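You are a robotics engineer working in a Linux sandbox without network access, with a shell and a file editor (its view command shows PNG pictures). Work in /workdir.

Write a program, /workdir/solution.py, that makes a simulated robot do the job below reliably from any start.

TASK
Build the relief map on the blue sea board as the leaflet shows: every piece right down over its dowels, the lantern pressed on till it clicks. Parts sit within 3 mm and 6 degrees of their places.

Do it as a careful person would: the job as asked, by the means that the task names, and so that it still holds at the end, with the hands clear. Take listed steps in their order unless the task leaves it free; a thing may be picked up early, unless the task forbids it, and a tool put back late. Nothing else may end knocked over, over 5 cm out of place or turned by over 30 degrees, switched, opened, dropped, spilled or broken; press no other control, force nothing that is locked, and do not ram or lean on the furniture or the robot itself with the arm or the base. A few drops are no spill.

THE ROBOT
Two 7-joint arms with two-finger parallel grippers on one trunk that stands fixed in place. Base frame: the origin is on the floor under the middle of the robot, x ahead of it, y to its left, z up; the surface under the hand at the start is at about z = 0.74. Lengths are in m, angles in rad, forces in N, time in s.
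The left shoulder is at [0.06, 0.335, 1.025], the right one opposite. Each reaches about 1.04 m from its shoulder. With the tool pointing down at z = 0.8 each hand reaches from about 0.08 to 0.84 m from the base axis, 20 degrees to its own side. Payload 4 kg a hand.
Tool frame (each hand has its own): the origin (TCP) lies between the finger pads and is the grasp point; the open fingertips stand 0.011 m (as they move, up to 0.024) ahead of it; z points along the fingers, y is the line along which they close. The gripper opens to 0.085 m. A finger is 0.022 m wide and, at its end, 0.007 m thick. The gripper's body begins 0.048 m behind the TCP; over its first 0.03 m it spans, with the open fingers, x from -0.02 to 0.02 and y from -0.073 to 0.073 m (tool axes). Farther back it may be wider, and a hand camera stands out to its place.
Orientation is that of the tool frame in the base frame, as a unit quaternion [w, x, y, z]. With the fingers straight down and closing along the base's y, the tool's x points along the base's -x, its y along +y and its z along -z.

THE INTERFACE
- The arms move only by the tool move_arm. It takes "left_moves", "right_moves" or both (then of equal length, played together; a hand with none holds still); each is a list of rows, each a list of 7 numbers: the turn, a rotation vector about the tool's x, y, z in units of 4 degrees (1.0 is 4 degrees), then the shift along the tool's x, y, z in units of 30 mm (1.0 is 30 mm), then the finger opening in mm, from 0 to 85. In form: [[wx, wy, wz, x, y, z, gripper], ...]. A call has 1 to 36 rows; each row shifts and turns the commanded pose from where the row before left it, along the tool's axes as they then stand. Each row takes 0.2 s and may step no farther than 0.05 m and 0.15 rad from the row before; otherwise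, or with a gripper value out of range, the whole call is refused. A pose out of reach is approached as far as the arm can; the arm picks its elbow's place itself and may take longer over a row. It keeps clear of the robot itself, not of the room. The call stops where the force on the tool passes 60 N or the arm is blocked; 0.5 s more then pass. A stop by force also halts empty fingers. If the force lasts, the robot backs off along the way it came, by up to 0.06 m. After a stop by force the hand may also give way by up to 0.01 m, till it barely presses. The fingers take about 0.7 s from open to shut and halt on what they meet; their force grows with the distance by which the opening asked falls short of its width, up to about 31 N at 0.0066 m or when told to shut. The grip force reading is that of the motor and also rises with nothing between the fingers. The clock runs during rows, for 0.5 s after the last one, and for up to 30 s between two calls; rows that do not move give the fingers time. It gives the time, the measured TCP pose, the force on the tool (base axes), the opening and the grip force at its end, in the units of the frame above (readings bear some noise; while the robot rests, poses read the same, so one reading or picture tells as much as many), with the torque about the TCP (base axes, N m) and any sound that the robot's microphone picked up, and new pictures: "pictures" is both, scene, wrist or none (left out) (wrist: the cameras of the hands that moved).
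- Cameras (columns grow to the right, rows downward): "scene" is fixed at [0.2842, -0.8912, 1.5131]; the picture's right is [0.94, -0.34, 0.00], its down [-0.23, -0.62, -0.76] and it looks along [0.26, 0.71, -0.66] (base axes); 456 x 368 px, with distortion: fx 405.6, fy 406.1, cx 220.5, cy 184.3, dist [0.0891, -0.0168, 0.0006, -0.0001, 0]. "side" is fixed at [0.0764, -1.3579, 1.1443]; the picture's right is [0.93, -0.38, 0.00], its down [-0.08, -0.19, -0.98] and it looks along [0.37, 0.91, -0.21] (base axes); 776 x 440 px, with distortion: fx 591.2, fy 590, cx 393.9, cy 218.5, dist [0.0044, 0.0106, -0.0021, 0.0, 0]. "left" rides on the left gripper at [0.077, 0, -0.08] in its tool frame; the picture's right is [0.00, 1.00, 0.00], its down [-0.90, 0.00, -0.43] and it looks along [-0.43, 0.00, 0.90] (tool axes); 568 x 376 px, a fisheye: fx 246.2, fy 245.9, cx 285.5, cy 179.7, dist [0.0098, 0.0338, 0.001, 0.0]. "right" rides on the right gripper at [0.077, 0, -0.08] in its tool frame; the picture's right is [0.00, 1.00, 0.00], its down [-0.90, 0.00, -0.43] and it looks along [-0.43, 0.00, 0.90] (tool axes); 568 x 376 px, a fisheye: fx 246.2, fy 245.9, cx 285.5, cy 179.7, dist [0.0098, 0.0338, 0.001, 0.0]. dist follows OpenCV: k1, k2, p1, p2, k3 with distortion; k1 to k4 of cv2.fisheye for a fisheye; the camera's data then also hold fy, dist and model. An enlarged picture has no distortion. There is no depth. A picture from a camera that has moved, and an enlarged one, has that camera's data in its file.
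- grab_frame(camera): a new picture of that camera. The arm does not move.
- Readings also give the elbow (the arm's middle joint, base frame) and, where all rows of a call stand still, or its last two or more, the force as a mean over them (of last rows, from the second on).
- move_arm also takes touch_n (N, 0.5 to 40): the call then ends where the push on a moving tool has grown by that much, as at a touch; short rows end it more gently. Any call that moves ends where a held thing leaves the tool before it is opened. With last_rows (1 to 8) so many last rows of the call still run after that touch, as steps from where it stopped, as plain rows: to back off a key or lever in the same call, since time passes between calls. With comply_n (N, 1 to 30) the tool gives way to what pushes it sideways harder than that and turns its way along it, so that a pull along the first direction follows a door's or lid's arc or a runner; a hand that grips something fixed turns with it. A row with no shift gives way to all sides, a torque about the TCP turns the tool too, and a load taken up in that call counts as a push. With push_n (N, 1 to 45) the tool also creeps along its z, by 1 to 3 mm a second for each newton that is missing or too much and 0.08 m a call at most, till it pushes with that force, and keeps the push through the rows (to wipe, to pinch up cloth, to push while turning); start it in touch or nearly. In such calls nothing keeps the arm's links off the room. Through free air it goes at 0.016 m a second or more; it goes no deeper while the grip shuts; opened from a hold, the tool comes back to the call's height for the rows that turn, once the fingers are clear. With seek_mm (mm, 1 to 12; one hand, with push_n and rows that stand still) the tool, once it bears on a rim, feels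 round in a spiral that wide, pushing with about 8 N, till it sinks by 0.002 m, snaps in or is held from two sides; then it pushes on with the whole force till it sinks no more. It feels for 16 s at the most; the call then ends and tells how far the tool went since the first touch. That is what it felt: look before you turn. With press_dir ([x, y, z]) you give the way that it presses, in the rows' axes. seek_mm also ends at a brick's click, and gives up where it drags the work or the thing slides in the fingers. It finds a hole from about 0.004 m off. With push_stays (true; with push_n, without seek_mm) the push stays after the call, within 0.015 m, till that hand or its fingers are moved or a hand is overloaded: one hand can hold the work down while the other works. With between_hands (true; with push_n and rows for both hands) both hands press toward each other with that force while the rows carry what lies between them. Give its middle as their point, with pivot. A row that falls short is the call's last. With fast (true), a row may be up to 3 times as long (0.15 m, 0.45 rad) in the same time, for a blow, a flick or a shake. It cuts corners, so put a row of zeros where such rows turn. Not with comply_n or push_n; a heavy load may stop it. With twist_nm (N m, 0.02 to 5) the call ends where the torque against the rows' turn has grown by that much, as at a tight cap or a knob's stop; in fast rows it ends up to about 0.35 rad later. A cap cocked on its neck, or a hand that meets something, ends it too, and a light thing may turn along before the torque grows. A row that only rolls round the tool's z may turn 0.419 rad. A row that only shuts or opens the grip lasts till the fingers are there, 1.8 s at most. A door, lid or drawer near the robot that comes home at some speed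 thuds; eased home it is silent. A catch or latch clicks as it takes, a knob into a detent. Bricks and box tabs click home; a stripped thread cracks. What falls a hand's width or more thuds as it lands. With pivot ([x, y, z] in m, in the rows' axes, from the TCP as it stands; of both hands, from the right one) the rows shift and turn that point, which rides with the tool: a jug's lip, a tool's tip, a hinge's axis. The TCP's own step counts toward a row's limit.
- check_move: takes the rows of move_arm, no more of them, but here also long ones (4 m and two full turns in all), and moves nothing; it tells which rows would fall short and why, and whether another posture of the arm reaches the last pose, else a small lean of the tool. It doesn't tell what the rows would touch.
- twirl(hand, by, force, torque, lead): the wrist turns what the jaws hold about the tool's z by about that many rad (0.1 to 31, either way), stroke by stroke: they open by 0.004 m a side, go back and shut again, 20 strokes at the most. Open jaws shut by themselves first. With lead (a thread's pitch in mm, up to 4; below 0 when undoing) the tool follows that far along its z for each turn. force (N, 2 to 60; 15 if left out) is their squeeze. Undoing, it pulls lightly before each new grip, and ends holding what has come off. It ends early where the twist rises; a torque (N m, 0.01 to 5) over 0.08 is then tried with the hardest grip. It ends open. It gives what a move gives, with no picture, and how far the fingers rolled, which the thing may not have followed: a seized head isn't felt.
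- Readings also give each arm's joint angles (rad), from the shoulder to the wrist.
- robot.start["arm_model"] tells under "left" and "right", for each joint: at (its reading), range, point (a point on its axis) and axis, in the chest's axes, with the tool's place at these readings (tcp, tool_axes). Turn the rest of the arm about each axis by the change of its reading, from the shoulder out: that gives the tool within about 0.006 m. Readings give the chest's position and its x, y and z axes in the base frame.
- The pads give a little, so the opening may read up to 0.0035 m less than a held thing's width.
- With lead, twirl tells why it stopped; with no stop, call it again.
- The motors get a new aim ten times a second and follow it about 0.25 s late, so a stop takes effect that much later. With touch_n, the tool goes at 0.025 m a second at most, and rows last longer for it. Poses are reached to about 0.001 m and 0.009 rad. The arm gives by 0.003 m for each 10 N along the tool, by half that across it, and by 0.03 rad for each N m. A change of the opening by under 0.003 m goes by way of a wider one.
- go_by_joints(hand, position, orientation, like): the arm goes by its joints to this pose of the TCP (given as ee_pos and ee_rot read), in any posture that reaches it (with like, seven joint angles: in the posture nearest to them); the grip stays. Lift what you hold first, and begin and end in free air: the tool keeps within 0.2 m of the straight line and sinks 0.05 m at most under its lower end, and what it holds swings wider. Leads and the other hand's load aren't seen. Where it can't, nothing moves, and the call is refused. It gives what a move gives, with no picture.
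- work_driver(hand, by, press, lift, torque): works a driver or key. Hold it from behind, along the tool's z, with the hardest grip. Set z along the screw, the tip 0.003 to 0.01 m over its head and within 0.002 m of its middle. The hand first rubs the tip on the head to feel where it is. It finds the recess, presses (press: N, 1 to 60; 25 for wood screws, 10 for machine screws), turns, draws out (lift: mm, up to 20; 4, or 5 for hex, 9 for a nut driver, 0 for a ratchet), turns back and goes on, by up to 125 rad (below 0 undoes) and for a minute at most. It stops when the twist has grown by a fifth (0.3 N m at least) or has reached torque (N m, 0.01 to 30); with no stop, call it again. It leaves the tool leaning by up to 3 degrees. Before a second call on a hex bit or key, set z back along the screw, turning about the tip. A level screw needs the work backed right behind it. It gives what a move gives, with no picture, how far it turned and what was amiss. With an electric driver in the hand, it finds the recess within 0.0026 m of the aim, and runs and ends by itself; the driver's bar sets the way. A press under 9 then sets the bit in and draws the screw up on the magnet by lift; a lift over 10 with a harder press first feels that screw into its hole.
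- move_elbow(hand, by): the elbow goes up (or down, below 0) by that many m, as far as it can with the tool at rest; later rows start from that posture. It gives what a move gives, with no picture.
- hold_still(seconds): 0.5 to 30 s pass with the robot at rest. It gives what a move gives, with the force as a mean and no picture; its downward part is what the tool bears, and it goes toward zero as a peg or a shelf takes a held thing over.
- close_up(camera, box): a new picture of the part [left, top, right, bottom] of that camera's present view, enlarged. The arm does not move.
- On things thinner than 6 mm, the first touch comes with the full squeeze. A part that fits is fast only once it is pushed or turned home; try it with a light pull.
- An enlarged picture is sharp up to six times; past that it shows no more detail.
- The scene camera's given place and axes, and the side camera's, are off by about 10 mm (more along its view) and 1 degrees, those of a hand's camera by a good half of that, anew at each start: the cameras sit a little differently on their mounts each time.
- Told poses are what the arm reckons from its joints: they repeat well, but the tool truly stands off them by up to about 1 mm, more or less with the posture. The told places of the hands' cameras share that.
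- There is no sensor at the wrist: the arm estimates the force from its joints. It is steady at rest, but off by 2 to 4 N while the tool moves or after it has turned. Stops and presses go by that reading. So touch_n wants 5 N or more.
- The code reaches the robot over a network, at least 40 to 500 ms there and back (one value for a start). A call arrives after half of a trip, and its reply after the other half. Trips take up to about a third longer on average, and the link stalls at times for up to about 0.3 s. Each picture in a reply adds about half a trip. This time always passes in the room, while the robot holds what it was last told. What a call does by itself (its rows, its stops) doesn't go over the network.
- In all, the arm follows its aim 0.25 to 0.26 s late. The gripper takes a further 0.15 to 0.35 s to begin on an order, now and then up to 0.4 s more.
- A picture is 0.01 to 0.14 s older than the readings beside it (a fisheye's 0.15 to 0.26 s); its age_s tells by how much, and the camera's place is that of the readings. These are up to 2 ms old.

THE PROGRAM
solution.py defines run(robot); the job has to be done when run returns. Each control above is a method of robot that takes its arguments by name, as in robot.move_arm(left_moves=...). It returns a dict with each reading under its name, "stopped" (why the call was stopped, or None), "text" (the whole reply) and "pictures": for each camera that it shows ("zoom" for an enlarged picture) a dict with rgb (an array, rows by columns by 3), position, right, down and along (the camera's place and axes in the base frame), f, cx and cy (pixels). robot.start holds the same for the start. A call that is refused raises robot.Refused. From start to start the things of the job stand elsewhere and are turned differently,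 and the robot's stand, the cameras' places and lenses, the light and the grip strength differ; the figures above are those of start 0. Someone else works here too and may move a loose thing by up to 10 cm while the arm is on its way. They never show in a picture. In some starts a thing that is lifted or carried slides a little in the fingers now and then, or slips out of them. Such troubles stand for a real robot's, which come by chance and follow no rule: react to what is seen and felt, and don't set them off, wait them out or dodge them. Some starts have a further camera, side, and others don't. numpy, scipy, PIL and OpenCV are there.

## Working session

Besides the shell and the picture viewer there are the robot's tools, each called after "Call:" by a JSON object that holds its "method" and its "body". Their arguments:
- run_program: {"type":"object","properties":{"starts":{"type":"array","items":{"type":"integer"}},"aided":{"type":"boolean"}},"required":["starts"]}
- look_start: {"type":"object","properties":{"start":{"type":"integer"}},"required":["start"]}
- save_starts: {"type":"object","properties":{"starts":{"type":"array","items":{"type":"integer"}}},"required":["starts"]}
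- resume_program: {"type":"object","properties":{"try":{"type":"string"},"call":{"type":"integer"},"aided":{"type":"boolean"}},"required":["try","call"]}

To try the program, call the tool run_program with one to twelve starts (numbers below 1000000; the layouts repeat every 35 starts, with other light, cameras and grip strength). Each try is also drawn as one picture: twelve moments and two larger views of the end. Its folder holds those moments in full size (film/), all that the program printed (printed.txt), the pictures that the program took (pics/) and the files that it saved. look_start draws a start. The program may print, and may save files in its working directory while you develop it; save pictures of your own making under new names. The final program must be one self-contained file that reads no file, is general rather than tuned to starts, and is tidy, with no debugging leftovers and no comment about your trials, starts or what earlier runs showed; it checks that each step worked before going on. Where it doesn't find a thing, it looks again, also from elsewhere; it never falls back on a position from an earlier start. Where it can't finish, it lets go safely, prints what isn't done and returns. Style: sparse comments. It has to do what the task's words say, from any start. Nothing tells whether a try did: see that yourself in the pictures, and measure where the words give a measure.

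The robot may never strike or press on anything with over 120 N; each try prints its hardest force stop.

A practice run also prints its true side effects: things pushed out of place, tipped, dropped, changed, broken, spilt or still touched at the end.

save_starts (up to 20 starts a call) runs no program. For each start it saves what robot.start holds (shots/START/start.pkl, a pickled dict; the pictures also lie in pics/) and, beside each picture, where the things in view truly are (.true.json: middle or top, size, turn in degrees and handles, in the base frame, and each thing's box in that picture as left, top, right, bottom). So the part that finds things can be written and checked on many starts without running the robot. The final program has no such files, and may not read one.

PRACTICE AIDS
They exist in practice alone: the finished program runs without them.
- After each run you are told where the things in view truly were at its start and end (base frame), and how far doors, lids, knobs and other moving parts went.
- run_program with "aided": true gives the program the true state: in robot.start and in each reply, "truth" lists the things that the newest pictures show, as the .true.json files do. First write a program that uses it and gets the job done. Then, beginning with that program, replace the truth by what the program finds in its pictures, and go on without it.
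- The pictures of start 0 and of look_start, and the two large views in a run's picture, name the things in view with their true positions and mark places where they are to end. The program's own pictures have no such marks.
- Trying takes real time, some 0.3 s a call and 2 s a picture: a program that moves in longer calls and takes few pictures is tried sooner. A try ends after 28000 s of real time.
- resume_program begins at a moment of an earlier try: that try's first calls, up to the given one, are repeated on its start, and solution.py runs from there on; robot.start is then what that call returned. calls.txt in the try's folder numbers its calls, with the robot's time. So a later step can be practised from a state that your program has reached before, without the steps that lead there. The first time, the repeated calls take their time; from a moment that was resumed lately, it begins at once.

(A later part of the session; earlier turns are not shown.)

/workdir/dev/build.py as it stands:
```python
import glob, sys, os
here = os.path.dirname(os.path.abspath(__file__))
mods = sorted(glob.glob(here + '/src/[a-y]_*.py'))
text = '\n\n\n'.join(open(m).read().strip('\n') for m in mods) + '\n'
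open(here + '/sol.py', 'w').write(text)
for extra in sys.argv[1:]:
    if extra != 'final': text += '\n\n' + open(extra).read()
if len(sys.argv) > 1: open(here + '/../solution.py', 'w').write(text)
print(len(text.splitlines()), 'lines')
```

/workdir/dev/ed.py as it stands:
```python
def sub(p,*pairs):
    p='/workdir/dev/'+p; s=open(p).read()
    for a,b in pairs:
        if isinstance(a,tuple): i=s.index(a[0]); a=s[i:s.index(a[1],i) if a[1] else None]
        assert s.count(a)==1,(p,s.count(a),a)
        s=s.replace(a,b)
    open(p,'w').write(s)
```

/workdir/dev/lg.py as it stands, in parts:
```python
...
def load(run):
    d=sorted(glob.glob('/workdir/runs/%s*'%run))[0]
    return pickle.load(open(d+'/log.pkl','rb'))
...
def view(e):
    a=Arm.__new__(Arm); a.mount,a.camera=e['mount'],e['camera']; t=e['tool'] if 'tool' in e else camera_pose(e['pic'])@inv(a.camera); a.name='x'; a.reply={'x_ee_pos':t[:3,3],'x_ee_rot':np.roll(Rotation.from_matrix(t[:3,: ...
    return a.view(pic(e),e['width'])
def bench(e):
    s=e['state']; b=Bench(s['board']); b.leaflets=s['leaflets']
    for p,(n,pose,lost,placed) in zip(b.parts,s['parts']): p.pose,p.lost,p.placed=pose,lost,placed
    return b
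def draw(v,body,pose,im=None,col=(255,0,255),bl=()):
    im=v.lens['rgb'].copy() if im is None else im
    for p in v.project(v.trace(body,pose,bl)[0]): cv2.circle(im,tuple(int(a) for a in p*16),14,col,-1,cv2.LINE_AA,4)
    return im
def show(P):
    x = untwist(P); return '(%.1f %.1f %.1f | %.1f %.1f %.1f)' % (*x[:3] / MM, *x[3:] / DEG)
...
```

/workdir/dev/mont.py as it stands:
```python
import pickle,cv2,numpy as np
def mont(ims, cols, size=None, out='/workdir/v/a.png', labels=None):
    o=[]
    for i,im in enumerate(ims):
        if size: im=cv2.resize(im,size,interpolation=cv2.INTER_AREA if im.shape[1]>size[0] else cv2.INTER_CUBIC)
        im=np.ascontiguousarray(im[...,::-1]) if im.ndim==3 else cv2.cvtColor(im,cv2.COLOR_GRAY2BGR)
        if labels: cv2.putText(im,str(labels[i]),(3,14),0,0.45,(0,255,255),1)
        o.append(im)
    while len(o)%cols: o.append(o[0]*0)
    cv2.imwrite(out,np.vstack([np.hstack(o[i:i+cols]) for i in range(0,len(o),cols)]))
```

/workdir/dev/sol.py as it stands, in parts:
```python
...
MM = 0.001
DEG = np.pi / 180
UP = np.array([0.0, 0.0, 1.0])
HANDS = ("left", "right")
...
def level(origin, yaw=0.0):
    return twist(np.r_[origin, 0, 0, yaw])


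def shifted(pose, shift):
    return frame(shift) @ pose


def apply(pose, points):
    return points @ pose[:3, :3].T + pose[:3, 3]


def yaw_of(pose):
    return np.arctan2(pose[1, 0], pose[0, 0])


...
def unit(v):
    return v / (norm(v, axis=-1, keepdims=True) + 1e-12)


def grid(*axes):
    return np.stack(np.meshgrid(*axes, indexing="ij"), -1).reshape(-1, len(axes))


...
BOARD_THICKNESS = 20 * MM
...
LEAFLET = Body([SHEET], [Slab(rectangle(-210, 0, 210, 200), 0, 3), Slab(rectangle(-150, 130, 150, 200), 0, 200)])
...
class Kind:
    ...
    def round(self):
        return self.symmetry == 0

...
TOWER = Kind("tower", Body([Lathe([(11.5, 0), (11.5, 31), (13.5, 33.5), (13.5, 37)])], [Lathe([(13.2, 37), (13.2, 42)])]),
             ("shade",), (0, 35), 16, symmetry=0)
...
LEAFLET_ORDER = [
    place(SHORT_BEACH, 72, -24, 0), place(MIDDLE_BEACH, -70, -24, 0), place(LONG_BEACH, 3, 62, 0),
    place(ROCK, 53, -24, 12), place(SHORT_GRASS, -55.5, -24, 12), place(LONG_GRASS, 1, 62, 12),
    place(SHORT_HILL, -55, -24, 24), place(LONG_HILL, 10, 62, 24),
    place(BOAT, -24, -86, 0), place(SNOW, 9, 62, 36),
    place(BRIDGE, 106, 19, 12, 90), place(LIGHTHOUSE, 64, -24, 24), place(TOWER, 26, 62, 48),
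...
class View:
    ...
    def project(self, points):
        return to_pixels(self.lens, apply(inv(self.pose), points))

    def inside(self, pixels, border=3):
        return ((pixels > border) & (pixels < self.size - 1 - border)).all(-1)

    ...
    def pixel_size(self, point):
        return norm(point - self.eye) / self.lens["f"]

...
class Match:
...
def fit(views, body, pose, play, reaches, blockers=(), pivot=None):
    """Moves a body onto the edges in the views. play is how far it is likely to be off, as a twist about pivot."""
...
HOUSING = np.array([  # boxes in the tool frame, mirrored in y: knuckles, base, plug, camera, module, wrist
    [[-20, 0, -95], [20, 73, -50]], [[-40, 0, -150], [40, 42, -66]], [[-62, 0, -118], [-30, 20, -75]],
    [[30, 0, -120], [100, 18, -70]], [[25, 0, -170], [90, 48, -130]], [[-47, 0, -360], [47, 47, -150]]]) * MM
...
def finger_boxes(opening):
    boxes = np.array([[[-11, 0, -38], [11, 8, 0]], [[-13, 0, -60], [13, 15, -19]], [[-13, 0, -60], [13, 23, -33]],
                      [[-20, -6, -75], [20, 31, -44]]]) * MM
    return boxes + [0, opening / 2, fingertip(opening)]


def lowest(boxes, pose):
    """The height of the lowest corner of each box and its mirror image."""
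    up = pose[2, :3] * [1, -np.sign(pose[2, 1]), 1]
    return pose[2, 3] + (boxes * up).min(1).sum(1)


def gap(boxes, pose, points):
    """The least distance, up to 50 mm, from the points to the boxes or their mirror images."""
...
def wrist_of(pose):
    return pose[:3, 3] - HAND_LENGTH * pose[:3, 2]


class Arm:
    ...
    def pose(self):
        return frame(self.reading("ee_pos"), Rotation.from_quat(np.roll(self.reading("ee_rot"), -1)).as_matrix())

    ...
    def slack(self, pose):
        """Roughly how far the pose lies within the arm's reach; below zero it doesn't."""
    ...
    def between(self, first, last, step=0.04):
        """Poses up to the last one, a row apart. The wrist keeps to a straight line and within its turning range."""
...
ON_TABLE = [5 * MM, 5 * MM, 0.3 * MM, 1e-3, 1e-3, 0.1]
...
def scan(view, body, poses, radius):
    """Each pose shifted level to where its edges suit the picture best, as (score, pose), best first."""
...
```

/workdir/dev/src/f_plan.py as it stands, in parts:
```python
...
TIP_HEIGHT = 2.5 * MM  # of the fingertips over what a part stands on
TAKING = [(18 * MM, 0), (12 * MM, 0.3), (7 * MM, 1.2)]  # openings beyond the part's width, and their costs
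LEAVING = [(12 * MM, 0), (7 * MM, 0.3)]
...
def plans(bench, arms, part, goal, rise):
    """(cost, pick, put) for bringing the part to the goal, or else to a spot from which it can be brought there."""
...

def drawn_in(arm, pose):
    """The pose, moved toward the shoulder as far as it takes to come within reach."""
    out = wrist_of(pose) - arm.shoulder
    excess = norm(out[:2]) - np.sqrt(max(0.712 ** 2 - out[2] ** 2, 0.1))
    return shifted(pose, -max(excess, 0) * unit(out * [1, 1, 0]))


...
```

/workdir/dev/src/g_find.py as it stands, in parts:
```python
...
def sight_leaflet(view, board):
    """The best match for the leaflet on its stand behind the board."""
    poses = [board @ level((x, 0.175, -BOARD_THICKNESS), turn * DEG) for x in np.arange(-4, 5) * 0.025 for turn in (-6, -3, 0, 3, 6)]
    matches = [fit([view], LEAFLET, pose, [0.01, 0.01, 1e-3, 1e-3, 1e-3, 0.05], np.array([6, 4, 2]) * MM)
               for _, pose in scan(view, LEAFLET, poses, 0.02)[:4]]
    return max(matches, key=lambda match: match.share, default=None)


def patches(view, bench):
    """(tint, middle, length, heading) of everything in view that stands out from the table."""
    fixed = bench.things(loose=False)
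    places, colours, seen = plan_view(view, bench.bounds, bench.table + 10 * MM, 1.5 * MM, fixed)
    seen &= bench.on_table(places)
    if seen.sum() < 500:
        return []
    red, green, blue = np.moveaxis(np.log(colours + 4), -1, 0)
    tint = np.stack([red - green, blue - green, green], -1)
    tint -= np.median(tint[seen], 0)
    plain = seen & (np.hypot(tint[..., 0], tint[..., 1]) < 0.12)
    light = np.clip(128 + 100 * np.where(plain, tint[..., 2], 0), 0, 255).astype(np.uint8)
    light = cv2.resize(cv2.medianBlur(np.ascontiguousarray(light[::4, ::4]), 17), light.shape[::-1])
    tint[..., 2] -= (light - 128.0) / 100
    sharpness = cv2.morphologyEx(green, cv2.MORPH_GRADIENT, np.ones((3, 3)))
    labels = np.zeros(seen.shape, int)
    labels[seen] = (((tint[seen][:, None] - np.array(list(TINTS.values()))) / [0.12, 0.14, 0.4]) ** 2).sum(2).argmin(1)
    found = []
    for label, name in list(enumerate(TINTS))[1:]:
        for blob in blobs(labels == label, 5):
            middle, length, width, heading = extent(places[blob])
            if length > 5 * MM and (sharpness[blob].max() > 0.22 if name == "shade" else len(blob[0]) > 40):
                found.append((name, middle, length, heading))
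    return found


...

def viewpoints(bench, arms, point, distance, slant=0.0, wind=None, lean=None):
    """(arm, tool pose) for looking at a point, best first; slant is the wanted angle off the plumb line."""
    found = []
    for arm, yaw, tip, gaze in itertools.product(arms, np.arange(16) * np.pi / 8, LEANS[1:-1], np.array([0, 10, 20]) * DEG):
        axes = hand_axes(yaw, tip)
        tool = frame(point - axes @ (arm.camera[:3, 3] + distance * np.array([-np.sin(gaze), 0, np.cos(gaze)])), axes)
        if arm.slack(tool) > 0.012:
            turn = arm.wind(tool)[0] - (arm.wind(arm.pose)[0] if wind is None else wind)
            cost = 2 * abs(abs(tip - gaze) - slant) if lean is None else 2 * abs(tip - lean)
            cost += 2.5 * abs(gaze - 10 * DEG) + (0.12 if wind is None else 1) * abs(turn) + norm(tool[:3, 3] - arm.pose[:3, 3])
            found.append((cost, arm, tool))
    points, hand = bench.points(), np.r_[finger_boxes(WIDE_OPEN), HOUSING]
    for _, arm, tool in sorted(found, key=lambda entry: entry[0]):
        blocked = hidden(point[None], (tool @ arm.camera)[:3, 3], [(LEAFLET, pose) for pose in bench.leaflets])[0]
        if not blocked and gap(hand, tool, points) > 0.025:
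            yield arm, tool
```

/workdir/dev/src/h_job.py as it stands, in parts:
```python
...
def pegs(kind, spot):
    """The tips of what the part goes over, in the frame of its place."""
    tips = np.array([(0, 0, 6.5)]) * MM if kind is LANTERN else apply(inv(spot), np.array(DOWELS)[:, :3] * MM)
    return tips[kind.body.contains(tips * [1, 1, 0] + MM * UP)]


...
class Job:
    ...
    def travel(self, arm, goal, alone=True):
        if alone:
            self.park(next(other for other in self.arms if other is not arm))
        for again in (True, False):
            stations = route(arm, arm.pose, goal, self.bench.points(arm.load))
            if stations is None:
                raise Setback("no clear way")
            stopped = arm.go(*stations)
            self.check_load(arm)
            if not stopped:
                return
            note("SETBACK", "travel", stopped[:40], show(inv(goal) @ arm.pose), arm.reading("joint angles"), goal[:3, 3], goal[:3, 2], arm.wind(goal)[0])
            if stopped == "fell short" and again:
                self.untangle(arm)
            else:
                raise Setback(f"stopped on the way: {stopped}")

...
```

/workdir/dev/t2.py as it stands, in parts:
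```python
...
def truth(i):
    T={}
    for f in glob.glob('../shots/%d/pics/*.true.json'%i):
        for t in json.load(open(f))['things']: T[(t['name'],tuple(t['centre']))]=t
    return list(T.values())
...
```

View /workdir/start0/pics/000_scene.png

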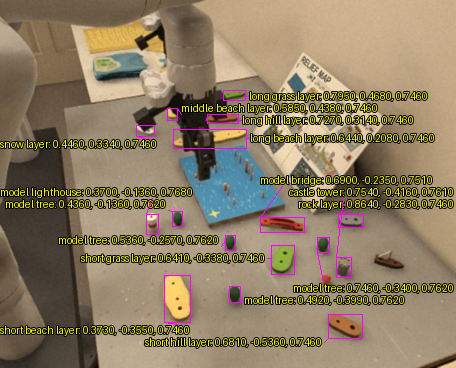

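```bash
cd /workdir/runs; tail -8 013_start12/notes.txt | cut -c1-200; echo; grep -n "missing\|riddle\|SETBACK" 013_start14/notes.txt | cut -c1-160; cd ../dev; cat t2.py; python - <<'E'
from lg import *
L=load('013_start15')
for c in L['calls']:
    if 'left the tool' in c['text']: print(c['text'][-700:], c['n'], c['t']); 
import json
print(json.load(open(glob.glob('/workdir/shots/0/pics/*scene.true.json')[0])).__repr__()[:900])
E
```

```text
[74] take right lean 30 moved (0.8 0.9 0.3 | 0.0 -0.0 0.0)
[77] drag [-0.09 -0.04  0.  ] (0.8 0.3 0.6 | 0.2 0.3 -0.2) [-2.3 -0.3  1.6]
[78] dragged None [-0.09 -0.04 -0.  ] [2.6 2.1 6.8]
[82] drag result False [-86.05 -35.5   -0.11] (-54.3 75.6 -0.1 | -0.0 0.0 0.5)
[82] plan 0.9 direct
[84] take right lean 10 moved (0.2 0.3 0.2 | 0.0 -0.0 -0.2)
[86] width 34.7 of 34.9 (-0.6 -0.6 -0.5 | -0.2 0.1 0.0) [0.9 1.9 3. ] None
[86] SETBACK no clear way

5:[15] riddle white [0.82 0.09 0.75] 82 ['long beach']
6:[16] riddle sand [0.83 0.03 0.75] 44 []
7:[19] riddle shade [0.25 0.18 0.75] 68 []
8:[22] riddle shade [ 0.25 -0.04  0.75] 44 []
11:[36] riddle white [ 0.81 -0.07  0.75] 68 []
12:[37] riddle white [ 0.8  -0.23  0.75] 24 []
13:[41] missing []
54:[109] SETBACK the grip missed the short grass
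58:[116] SETBACK the grip missed the short grass
62:[123] SETBACK the grip missed the short grass
from sol import *
import pickle, json, time, glob, sys
class R: pass
def truth(i):
    T={}
    for f in glob.glob('../shots/%d/pics/*.true.json'%i):
        for t in json.load(open(f))['things']: T[(t['name'],tuple(t['centre']))]=t
    return list(T.values())
K={k.name:k for k,_ in LEAFLET_ORDER}
def kind_of(name): return [k for n,k in K.items() if n in name][0]
def board_guess(S):
    v=View(S['pictures']['left']); best=None
    for c in ('scene',):
        v=View(S['pictures'][c]); P=grid(spread(.3,1,.004),spread(-.6,.6,.004),[.76]); uv=v.project(P).reshape(176,301,2); im=v.sample(uv); 
        m=(im[...,2]>1.25*im[...,0]+8).astype(np.uint8); m=cv2.morphologyEx(m,cv2.MORPH_CLOSE,np.ones((5,5)))
        n,l,st,c=cv2.connectedComponentsWithStats(m); k=1+st[1:,4].argmax(); q=P[(l==k).ravel()]
        return level([q[:,0].min()+.112,q[:,1].min()+.155,.76],-np.pi/2)
if __name__=='__main__':
  for i in range(int(sys.argv[1]),int(sys.argv[2])):
    r=R(); r.start=S=pickle.load(open('../shots/%d/start.pkl'%i,'rb')); arms=[Arm(r,h) for h in HANDS]
    B=pickle.load(open('boards.pkl','rb'))[i]; b=Bench(level([*B[:2,3],.76],-np.pi/2)); b.leaflets=[b.board@pickle.load(open('leaflets.pkl','rb'))[i]]; b.parts=[]
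    for t in truth(i): b.parts.append(Part(kind_of(t['name']),level([*t['centre'][:2],.74],t['yaw']*DEG),False))
    out=[];t0=time.time()
    for kind,pl in LEAFLET_ORDER:
        c=[p for p in b.parts if p.kind is kind and not p.placed]; goal=b.board@pl
        if not c: b.parts.append(Part(kind,goal,False,True)); continue
        p=c[0]; P=plans(b,arms,p,goal,max(.02,.062-pl[2,3]) if not kind.round else .02)
        if not P:
            D=next(drags(b,arms,p),None); out.append('**%s %s'%(kind.name,D and '%s lean%.0f %s'%(D[0].name[0],np.arcsin(D[1][2,0])/DEG,D[2][:2].round(2))))
            if D:
                p.pose=shifted(p.pose,D[2]); P=plans(b,arms,p,goal,max(.02,.062-pl[2,3])); out.append('->%s'%(P and '%.1f'%P[0][0]))
        else:
            cost,pick,put=P[0]; st=put.pose is not goal
            if st or cost>3: out.append('%s:%s%.0f'%(''.join(w[0] for w in kind.name.split()) if ' ' in kind.name else kind.name[:3],'S' if st else '',cost))
        p.pose,p.placed=goal,True
    print(i,b.board[:2,3].round(2),len(truth(i)),' '.join(out),'%.0fs'%(time.time()-t0),flush=True)
es: [-0.801, 0.353, -0.159, 1.513, 0.058, 1.288, 1.778]
left_elbow: [0.1561, 0.4371, 1.42]
right_ee_pos: [0.6255, 0.2121, 0.8855]
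right_ee_rot: [-0.024, 0.96, 0.103, 0.259]
right_wrist_force: [2.8, -3.8, -0.4]
right_torque: [0.46, 0.2, 0.52]
right_grip_width: 0.0
right_grip_force: 31.5
right_joint angles: [0.791, 1.035, -0.279, 0.852, 0.71, 0.955, -1.002]
right_elbow: [0.3181, -0.0779, 1.2409]
right joints allow a turn about the tool's z of: [2.618, -4.189]
chest position: [0.0003, 0.0, 1.0248]
chest axes: [[1.0, -0.0001, -0.0001], [0.0001, 1.0, 0.0001], [0.0001, -0.0001, 1.0]]
heard: thud
stopped in row 9 (right hand): the held thing left the tool; the commanded pose is now the measured one 27 215.6
s: [-0.466, 0.339, 0.321, 1.543, -0.113, 1.278, 1.943]
left_elbow: [0.1841, 0.3991, 1.4211]
right_ee_pos: [0.7238, -0.1458, 0.8896]
right_ee_rot: [-0.03, 0.971, 0.164, 0.172]
right_wrist_force: [-1.4, 1.8, 1.5]
right_torque: [-0.22, -0.14, 0.02]
right_grip_width: 0.0
right_grip_force: 29.9
right_joint angles: [0.127, 0.815, -0.257, 1.227, 0.234, 0.773, -0.077]
right_elbow: [0.363, -0.2968, 1.314]
right joints allow a turn about the tool's z of: [3.665, -3.665]
chest position: [0.0001, 0.0003, 1.0248]
chest axes: [[1.0, 0.0001, 0.0], [-0.0001, 1.0, -0.0002], [0.0, 0.0002, 1.0]]
heard: thud
stopped in row 13 (right hand): the held thing left the tool; the commanded pose is now the measured one 19 765.3
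{'time_s': 0.0, 'things': [{'name': 'long beach layer', 'centre': [0.644, 0.208, 0.746], 'size': [0.252, 0.057, 0.012], 'yaw': 177.0, 'tilt': 0, 'foot_top_z': [0.74, 0.752], 'box': [173, 129, 246, 148]}, {'name': 'middle beach layer', 'centre': [0.585, 0.438, 0.746], 'size': [0.132, 0.055, 0.012], 'yaw': 63.0, 'tilt': 0, 'foot_top_z': [0.74, 0.752], 'box': [167, 108, 177, 120]}, {'name': 'short beach layer', 'centre': [0.373, -0.355, 0.746], 'size': [0.112, 0.054, 0.012], 'yaw': 88.0, 'tilt': 0, 'foot_top_z': [0.74, 0.752], 'box': [164, 275, 190, 322]}, {'name': 'long grass layer', 'centre': [0.795, 0.468, 0.746], 'size': [0.164, 0.049, 0.012], 'yaw': 179.0, 'tilt': 0, 'foot_top_z': [0.74, 0.752], 'box': [223, 90, 245, 100]}, {'name': 'short grass layer', 'centre': [0.641, -0.338, 0.746], 'size': [0.083, 0.044, 0.012], 'yaw': -136.0, 'tilt': 0, 'foot_top_z': [0.74, 0.752], 'box': [271, 2
```

```bash
cd /workdir/dev; sed -n 44,64p ../runs/013_start14/notes.txt | cut -c1-170; python - <<'E'
from lg import *
import json
L=load('013_start14')
last=None
for e in L['views']:
    if e['state']:
        t=[(None if p is None else p[:2,3].round(3).tolist(),l) for n,p,l,_ in e['state']['parts'] if n=='tower'][0]
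        if t!=last: print(e['n'],t); last=t
import t2
print([(t['name'],t['centre']) for t in t2.truth(14) if 'tower' in t['name'] or 'short grass' in t['name']])
L=load('013_start12'); e=L['views'][-1]; b=bench(e)
print([(p.kind.name,p.pose[:2,3].round(3).tolist()) for p in b.parts if not p.lost and norm(p.pose[:2,3]-e['tool'][:2,3])<.15], e['tool'][:3,3], b.leaflets[0][:3,3])
E
```

```text
[89] drag [-0.1  0.   0. ] (0.6 0.2 0.3 | -0.3 0.2 0.1) [-1.4  0.9  2.7]
[90] dragged None [-0.1 -0.   0. ] [ 2.9 -0.5  8.7]
[94] drag result False [-99.69  -1.98  -0.42] (-35.6 93.1 -0.4 | 0.0 -0.0 -0.0)
[96] take right lean 10 moved (0.3 0.1 0.7 | 0.0 -0.0 0.0)
[99] drag [-0.09 -0.04  0.  ] (0.8 -0.1 0.4 | 0.1 0.4 0.1) [-2.   0.1  4.1]
[100] dragged None [-0.09 -0.04  0.  ] [-0.1 -0.6  6.2]
[104] drag result False [-90.98 -38.59  -0.98] (-67.1 72.5 -1.0 | -0.0 0.0 0.1)
[104] plan 0.0 direct
[106] take right lean 20 moved (0.6 0.0 0.5 | 0.0 -0.0 -0.1)
[107] width 60.5 of 42.0 (11.1 -0.5 -31.3 | 0.2 0.0 0.0) [1.7 1.6 2.9] stopped in row 5 (right hand): the force on the tool changed by as much as was asked; the commanded
[109] SETBACK the grip missed the short grass
[111] plan 0.0 direct
[113] take right lean 20 moved (0.5 -0.2 0.4 | 0.0 -0.0 -0.0)
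[114] width 60.5 of 42.0 (10.8 -1.1 -31.5 | 0.2 0.0 -0.3) [ 0.4 -0.6  1.1] stopped in row 6 (right hand): the force on the tool changed by as much as was asked; the comma
[116] SETBACK the grip missed the short grass
[118] plan 0.0 direct
[120] take right lean 20 moved (0.3 0.0 0.5 | 0.0 -0.0 0.0)
[121] width 60.5 of 42.0 (11.2 -0.7 -31.0 | -0.2 -0.1 -0.0) [-0.1  0.6  0.4] stopped in row 6 (right hand): the force on the tool changed by as much as was asked; the com
[123] SETBACK the grip missed the short grass
4 (None, True)
36 ([0.823, -0.181], False)
[('short grass layer', [0.875, -0.489, 0.746]), ('castle tower', [0.743, -0.519, 0.761])]
[('rock', [0.78, -0.286]), ('short hill', [0.664, -0.246]), ('lighthouse', [0.756, -0.241]), ('tower', [0.662, -0.359]), ('lantern', [0.715, -0.423])] [ 0.78 -0.29  0.82] [0.79 0.06 0.74]
```

```bash
cd /workdir/dev; cat mont.py; python - <<'E'
from lg import *
L=load('013_start14')
V=L['views']; ims=[];lab=[]
pose=[p for n,p,l,_ in V[-1]['state']['parts'] if n=='tower'][0]
for e in V:
    v=view(e)
    for P,tag in ((pose,'false'),(level([.743,-.519,.74]),'true')):
        c=v.project(P[:3,3]+[0,0,.02])
        if v.inside(c,10) and e['n']<92 and (P[:3,3]-v.eye)@v.pose[:3,2]>0:
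            m=fit([v],TOWER.body,P,ON_TABLE,np.array([2.5,1.2,.8])*MM)
            r=int(.045/v.pixel_size(P[:3,3])); im=cv2.getRectSubPix(v.lens['rgb'],(2*r,2*r),tuple(map(float,c)))
            ims.append(im); lab.append('%d %s %.2f %d %.2f'%(e['n'],tag,m.share,m.count,v.pixel_size(P[:3,3])/MM))
mont(ims,5,(230,230),labels=lab)
E
```

```text
import pickle,cv2,numpy as np
def mont(ims, cols, size=None, out='/workdir/v/a.png', labels=None):
    o=[]
    for i,im in enumerate(ims):
        if size: im=cv2.resize(im,size,interpolation=cv2.INTER_AREA if im.shape[1]>size[0] else cv2.INTER_CUBIC)
        im=np.ascontiguousarray(im[...,::-1]) if im.ndim==3 else cv2.cvtColor(im,cv2.COLOR_GRAY2BGR)
        if labels: cv2.putText(im,str(labels[i]),(3,14),0,0.45,(0,255,255),1)
        o.append(im)
    while len(o)%cols: o.append(o[0]*0)
    cv2.imwrite(out,np.vstack([np.hstack(o[i:i+cols]) for i in range(0,len(o),cols)]))
```

View /workdir/v/a.png

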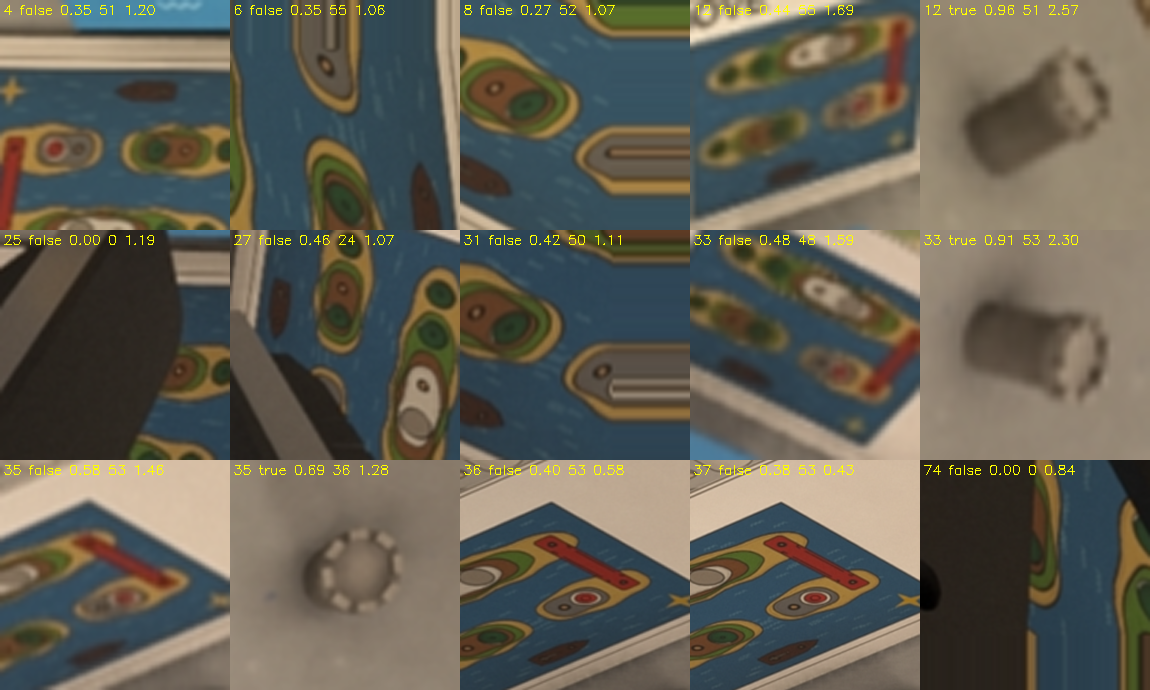

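```bash
cd /workdir/dev; grep leaflet ../runs/013*/notes.txt | cut -c9-120; python - <<'E'
from lg import *
ims=[]
for r in ('013_start14','013_start12'):
    L=load(r)
    for e in L['views']:
        if e['pic'].get('model')=='fisheye':
            v=view(e); ims.append(draw(v,LEAFLET,L['end']['leaflets'][0]))
mont(ims[:4],2)
E
```

```text
013_start10/notes.txt:[12] leaflet (80.2 167.7 -24.1 | 0.1 -0.0 2.9) 0.5086848635235732 403
013_start10/notes.txt:[35] leaflet (77.1 168.3 -20.9 | -0.1 0.1 2.9) 0.7011494252873564 435
013_start12/notes.txt:[12] leaflet (9.2 168.2 -24.1 | 0.1 -0.0 2.7) 0.7605633802816901 426
013_start13/notes.txt:[12] leaflet (32.6 159.4 -22.1 | 0.0 0.0 -0.2) 0.7888631090487239 431
013_start14/notes.txt:[12] leaflet (51.5 155.2 -19.5 | -0.0 -0.0 -6.3) 0.405152224824356 427
013_start14/notes.txt:[33] leaflet (62.6 175.8 -19.9 | 0.0 -0.0 -3.5) 0.3911007025761124 427
013_start15/notes.txt:[12] leaflet (-3.1 173.7 -24.1 | 0.0 -0.0 1.7) 0.7644341801385681 433
013_start18/notes.txt:[12] leaflet (6.4 160.6 -18.2 | 0.0 0.2 3.3) 0.627906976744186 430
013_start18/notes.txt:[29] leaflet (6.6 166.6 -23.3 | -0.0 -0.1 1.8) 0.7162790697674418 430
013_start24/notes.txt:[12] leaflet (19.9 164.6 -21.3 | 0.0 0.0 2.5) 0.7563805104408353 431
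013_start4/notes.txt:[12] leaflet (-17.1 189.0 -23.5 | -0.0 -0.0 -1.5) 0.7710280373831776 428
013_start5/notes.txt:[12] leaflet (-19.6 162.1 -23.4 | 0.0 0.0 4.6) 0.7703016241299304 431
013_start6/notes.txt:[12] leaflet (-73.3 170.9 -23.4 | -0.0 -0.0 0.3) 0.7546728971962616 428
013_start8/notes.txt:[12] leaflet (-33.0 166.0 -23.0 | -0.0 -0.0 1.4) 0.7337962962962963 432
013_start9/notes.txt:[12] leaflet (-14.0 189.5 -23.2 | -0.0 0.0 -1.4) 0.682983682983683 429
013_start9/notes.txt:[32] leaflet (-16.8 189.2 -24.0 | -0.0 -0.1 -1.6) 0.6997578692493946 413
```

View /workdir/v/a.png

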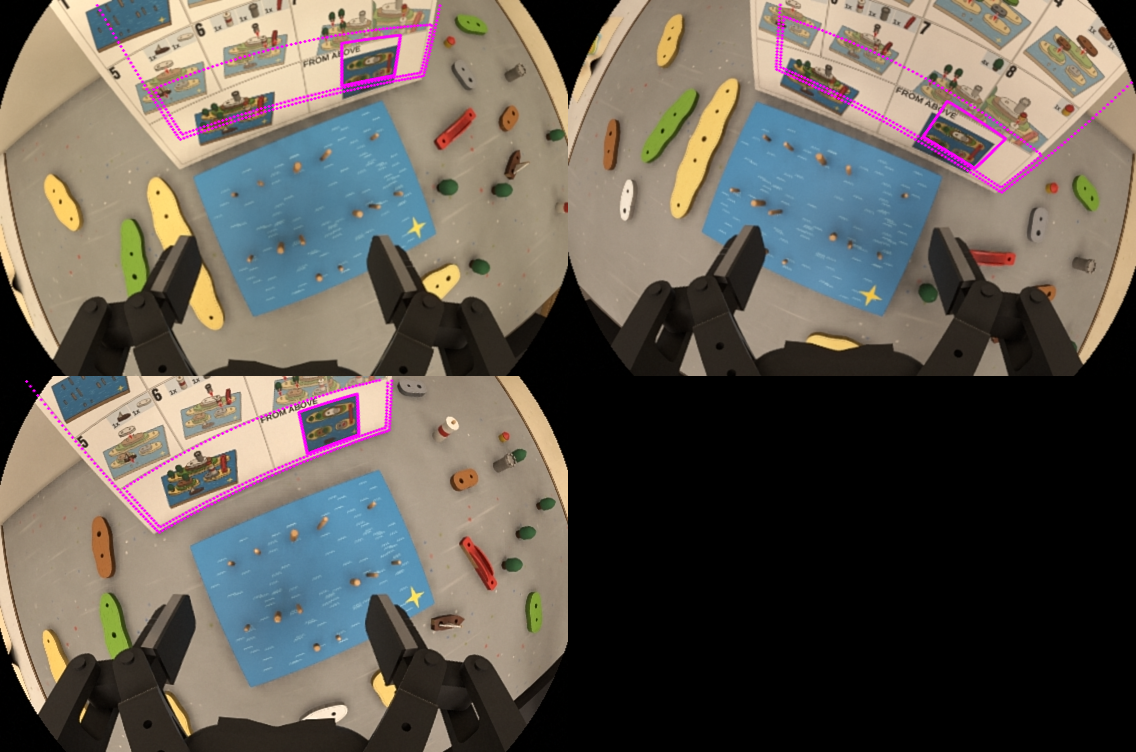

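```bash
cd /workdir/dev; cat > l2.py <<'E'
from lg import *
import os
Ls=pickle.load(open('leaflets.pkl','rb'))
print(np.array([[*Ls[i][:2,3]/MM,yaw_of(Ls[i])/DEG] for i in range(35)]).round(0).T.astype(int))
def sight_leaflet(view, board):
    poses = [board @ level((x, y, -BOARD_THICKNESS), turn * DEG) for x, y, turn in grid(np.arange(-4, 5) * 0.03, (0.13, 0.17, 0.21), (-6, -3, 0, 3, 6))]
    matches = [fit([view], LEAFLET, pose, [0.01, 0.01, 1e-3, 1e-3, 1e-3, 0.05], np.array([6, 4, 2]) * MM)
               for _, pose in scan(view, LEAFLET, poses, 0.022)[:10]]
    return max(matches, key=lambda match: match.share, default=None)
for d in sorted(glob.glob('../runs/01[23]*')):
    L=load(os.path.basename(d))
    for e in L['views']:
        if e['pic'].get('model')=='fisheye':
            t=time.time(); B=e['state']['board']; m=sight_leaflet(view(e),B); print(d[8:],e['n'],show(inv(B)@m.pose),'%.2f'%m.share,m.count,'%.1fs'%(time.time()-t))
E
python l2.py
```

```text
[[ -17    5  -57   33  -29  -23  -75    5  -38  -19   76  -32   10   30   20  -13   90 -105   -1  -70   -1  -34   -7    2   21   80   73  -39    2   44   12  106    4    5  -63]
 [ 178  176  167  179  180  162  167  150  162  186  165  194  164  156  156  179  153  171  158  186  178  170  156  179  165  156  189  167  176  180  161  178  181  162  172]
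 [  -2    2    1    1   -1    6    0    1    2   -1    3   -1    3    0    0    1   -3   -2    2   -1    0    0    1    0    2   -8    0   -1    1    2    0    0   -1    0   -2]]
012_start0 11 (-11.2 178.5 -23.5 | 0.0 -0.0 -1.5) 0.79 430 1.0s
012_start1 11 (5.3 178.5 -21.6 | 0.0 0.0 2.4) 0.72 424 0.9s
012_start18 11 (7.7 165.8 -21.8 | 0.1 0.1 2.0) 0.75 430 0.9s
012_start2 11 (-55.6 169.2 -23.2 | 0.0 -0.0 1.5) 0.76 431 0.9s
012_start9 11 (-13.9 188.9 -21.7 | 0.1 0.0 -1.2) 0.68 430 0.9s
013_start10 12 (79.6 168.6 -21.0 | -0.0 0.1 2.8) 0.69 400 0.9s
013_start10 35 (77.1 168.3 -20.9 | -0.1 0.1 2.9) 0.70 435 0.9s
013_start12 12 (9.2 168.2 -24.1 | 0.1 -0.0 2.7) 0.76 426 0.9s
013_start13 12 (33.7 160.4 -24.0 | -0.0 -0.0 -0.3) 0.79 431 1.0s
013_start14 12 (45.2 131.8 -23.9 | 0.0 -0.0 -1.3) 0.78 435 0.9s
013_start14 33 (42.1 131.2 -23.9 | -0.0 -0.0 -1.4) 0.74 438 0.9s
013_start15 12 (-3.2 173.8 -24.0 | 0.0 -0.0 1.7) 0.75 432 0.9s
013_start18 12 (7.4 165.2 -21.8 | 0.1 0.1 2.0) 0.75 430 0.9s
013_start18 29 (6.6 166.6 -23.3 | -0.0 -0.1 1.8) 0.72 430 0.9s
013_start24 12 (17.7 158.7 -17.8 | -0.1 0.2 3.4) 0.66 432 0.9s
013_start4 12 (-17.1 189.0 -23.5 | -0.0 -0.0 -1.5) 0.77 428 1.0s
013_start5 12 (-20.2 160.9 -21.3 | 0.1 0.1 4.8) 0.73 430 0.9s
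013_start6 12 (-73.6 169.9 -21.3 | -0.0 0.0 0.5) 0.72 427 0.9s
013_start8 12 (-33.7 164.8 -21.0 | 0.0 0.1 1.6) 0.71 431 1.0s
013_start9 12 (-14.6 188.3 -21.1 | -0.0 0.0 -1.1) 0.69 430 0.9s
013_start9 32 (-16.7 188.1 -21.1 | 0.0 0.0 -1.1) 0.74 411 0.8s
```

```bash
cd /workdir/dev; python - <<'E'
from ed import sub
sub('src/g_find.py',
(('    poses = [board @ level((x, 0.175','def patches'),'''    spots = grid(np.arange(-5, 6) * 0.03, (0.125, 0.165, 0.205), np.arange(-3, 4) * 3 * DEG)
    poses = [board @ level((x, y, -BOARD_THICKNESS), turn) for x, y, turn in spots]
    matches = [fit([view], LEAFLET, pose, [0.01, 0.01, 1e-3, 1e-3, 1e-3, 0.05], np.array([6, 4, 2]) * MM)
               for _, pose in scan(view, LEAFLET, poses, 0.022)[:12]]
    return max(matches, key=lambda match: match.share, default=Match(None, 0.0, 0))


'''),
('slant=0.0, wind=None, lean=None):\n    """(arm, tool pose) for looking at a point, best first; slant is the wanted angle off the plumb line."""',
 'slant=0.0, wind=None, lean=None, unlike=()):\n    """(arm, tool pose) for looking at a point, best first: slant off the plumb line, and unlike the views so far."""'),
('            found.append((cost, arm, tool))\n    points, hand',
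 '''            sight = unit(apply(tool, arm.camera[:3, 3]) - point)
            cost += sum(5 * max(0, 0.7 - norm(sight - unit(view.eye - point))) for view in unlike)
            found.append((cost, arm, tool))
    points, hand'''))
sub('src/f_plan.py',
(('def drawn_in',None),'''def drawn_in(arm, pose, span=0.712):
    """The pose, moved toward the shoulder as far as it takes to come within reach."""
    out = wrist_of(pose) - arm.shoulder
    excess = norm(out[:2]) - np.sqrt(max(span ** 2 - out[2] ** 2, 0.1))
    return shifted(pose, -max(excess, 0) * unit(out * [1, 1, 0]))


def climb(arm, pose, rise):
    """Stations from the pose upward: straight up as far as the arm reaches, then drawn in."""
    out = wrist_of(pose) - arm.shoulder
    upright = np.clip(np.sqrt(max(0.722 ** 2 - norm(out[:2]) ** 2, 0)) - out[2], 0, rise)
    return [pose] + [shifted(pose, upright * UP)] * int(upright > 0.01) + [drawn_in(arm, shifted(pose, rise * UP), 0.722)]


def route(arm, start, goal, bench, opening, load=None, held=None):
    """The stations of a low, clear way from start to goal, for the hand and its load."""
    hand, points = np.r_[finger_boxes(opening), HOUSING], bench.points(load)

    def room(pose):
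        near = points[norm(points - pose[:3, 3] + 0.12 * pose[:3, 2], axis=1) < 0.3]
        if load is None:
            return gap(hand, pose, near)
        body = load.kind.body
        return min(gap(hand, pose, near), gap(np.array([[body.low, body.high]]), pose @ held, near))

    def clear(stations, need):
        return all(room(p) >= need and arm.slack(p) > -0.008
                   for a, b in zip(stations, stations[1:]) for p in arm.between(a, b, 0.012 + need))

    def ends(pose, margin):
        bottom = apply(pose @ held, load.kind.body.skin)[:, 2].min() if load else lowest(hand, pose).min()
        rises = np.arange(max(bench.table + CARRY - bottom, 0), 0.3, 0.012)
        ways = (climb(arm, pose, rise) if rise else [pose] for rise in rises)
        return [way for way in itertools.takewhile(lambda way: clear(way, min(margin, 0.8 * room(pose))), ways)
                if room(way[-1]) >= margin]

    for margin in np.array([14, 8, 3]) * MM:
        pairs = itertools.product(ends(start, margin), ends(goal, margin), (0, 0.08, 0.16))
        for up, down, back in sorted(pairs, key=lambda p: max(p[0][-1][2, 3], p[1][-1][2, 3]) + p[0][-1][2, 3] + p[1][-1][2, 3] + p[2]):
            across = arm.between(up[-1], down[-1])
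            detour = [shifted(across[len(across) // 2], (-back, 0, 0))] * (back > 0)
            if clear([up[-1], *detour, down[-1]], margin):
                return up[1:] + detour + down[::-1]
    return None
'''),
('TAKING = ','CARRY = 60 * MM  # over the table, clear of any part that stands there\nTAKING = '))
sub('src/h_job.py',('route(arm, arm.pose, goal, self.bench.points(arm.load))','route(arm, arm.pose, goal, self.bench, max(arm.width, arm.opening), arm.load, arm.held)'))
E
python build.py; cat > r1.py <<'E'
from lg import *
import os
class R: pass
def arms_for(start):
    r=R(); r.start=pickle.load(open('../shots/%d/start.pkl'%(start%35),'rb')); return [Arm(r,h) for h in HANDS]
if __name__=='__main__':
  for run in sys.argv[1:]:
    L=load(run); A={a.name:a for a in arms_for(int(run.split('start')[1]))}
    V=L['views']; out=[]
    for i,e in enumerate(V[:-1]):
        if V[i+1]['load'] and not e['load'] or i==len(V)-2:
            if i==len(V)-2: e=V[-1]
            b=bench(e); arm=A[e['arm']]; n=V[i+1]['load'] or 'rock'
            part=min([p for p in b.parts if p.kind.name==n and not p.lost and not p.placed],key=lambda p:norm(p.middle-e['tool'][:3,3]),default=None)
            if part is None: continue
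            spot=[s for (k,s),p in zip(LEAFLET_ORDER,b.parts) if k.name==n][sum(p.placed for p in b.parts if p.kind.name==n)]
            goal=b.board@spot; h=pegs(part.kind,spot)[:,2].max()+5*MM
            P=plans(b,list(A.values()),part,goal,max(h,.03))
            if not P: continue
            _,pick,put=P[0]; t=time.time(); held=inv(pick.grasp.tool)
            st=route(pick.arm,pick.tool,shifted(put.tool,h*UP),b,pick.grasp.width,part,held)
            out.append('%s %s %.1fs'%(n,st and [int(((s@held)[2,3]-b.table)/MM) for s in st],time.time()-t))
    print(run,'; '.join(out))
E
python r1.py 013_start12 013_start15 013_start5
```

```text
1440 lines
013_start12 short beach [60, 60, 72, 72, 59] 0.4s; middle beach [60, 60, 83, 83, 71] 0.4s; long beach [60, 60, 106, 106, 82] 0.4s; rock [72, 72, 72, 72, 59] 0.5s
013_start15 short beach [72, 72, 71, 71, 59] 0.5s; middle beach [60, 60, 83, 83, 71] 0.4s; long beach [60, 60, 107, 107, 83] 0.5s; rock [72, 72, 71, 71, 59] 0.5s; short grass [72, 72, 71, 71, 39] 0.3s; short grass [71, 71, 107, 107, 71] 0.5s; long grass [60, 60, 107, 107, 83] 0.5s; short hill [60, 60, 83, 83, 71] 0.4s; long hill [60, 60, 59, 59, 39] 0.3s; long hill [71, 71, 95, 95, 83] 0.4s; boat [60, 60, 59, 59, 36] 0.5s; snow [60, 60, 95, 95, 83] 0.4s; bridge [60, 60, 59, 59, 47] 0.5s; lighthouse [60, 60, 71, 71, 59] 0.4s; tower [60, 60, 95, 95, 83] 0.4s; tree [72, 72, 83, 83, 47] 0.6s; tree [72, 72, 131, 131, 59] 0.9s; tree [120, 120, 131, 131, 47] 1.5s; tree [72, 72, 107, 107, 71] 0.6s
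013_start5 short beach [60, 60, 71, 71, 59] 0.4s; middle beach [60, 60, 83, 83, 71] 0.4s; long beach [96, 96, 95, 95, 83] 0.5s; rock [60, 60, 59, 59, 27] 0.3s; rock [59, 59, 71, 71, 59] 0.4s; short grass [72, 72, 107, 107, 71] 0.5s; long grass [192, 192, 59, 51] 0.9s; long grass [59, 59, 107, 107, 83] 0.5s; short hill [60, 60, 83, 83, 71] 0.4s; long hill [60, 60, 95, 83] 0.4s; boat [60, 60, 59, 59, 36] 0.5s; snow [72, 72, 95, 95, 83] 0.5s; bridge [60, 60, 59, 59, 47] 0.5s; lighthouse [60, 60, 71, 71, 59] 0.4s; tower [60, 60, 143, 143, 83] 0.6s; tree [60, 60, 73, 83, 83, 47] 1.0s; tree [60, 60, 143, 143, 59] 0.9s; tree [60, 60, 73, 83, 83, 47] 0.8s; tree [72, 72, 131, 131, 71] 0.7s; lantern [60, 60, 117, 117, 105] 0.3s
```

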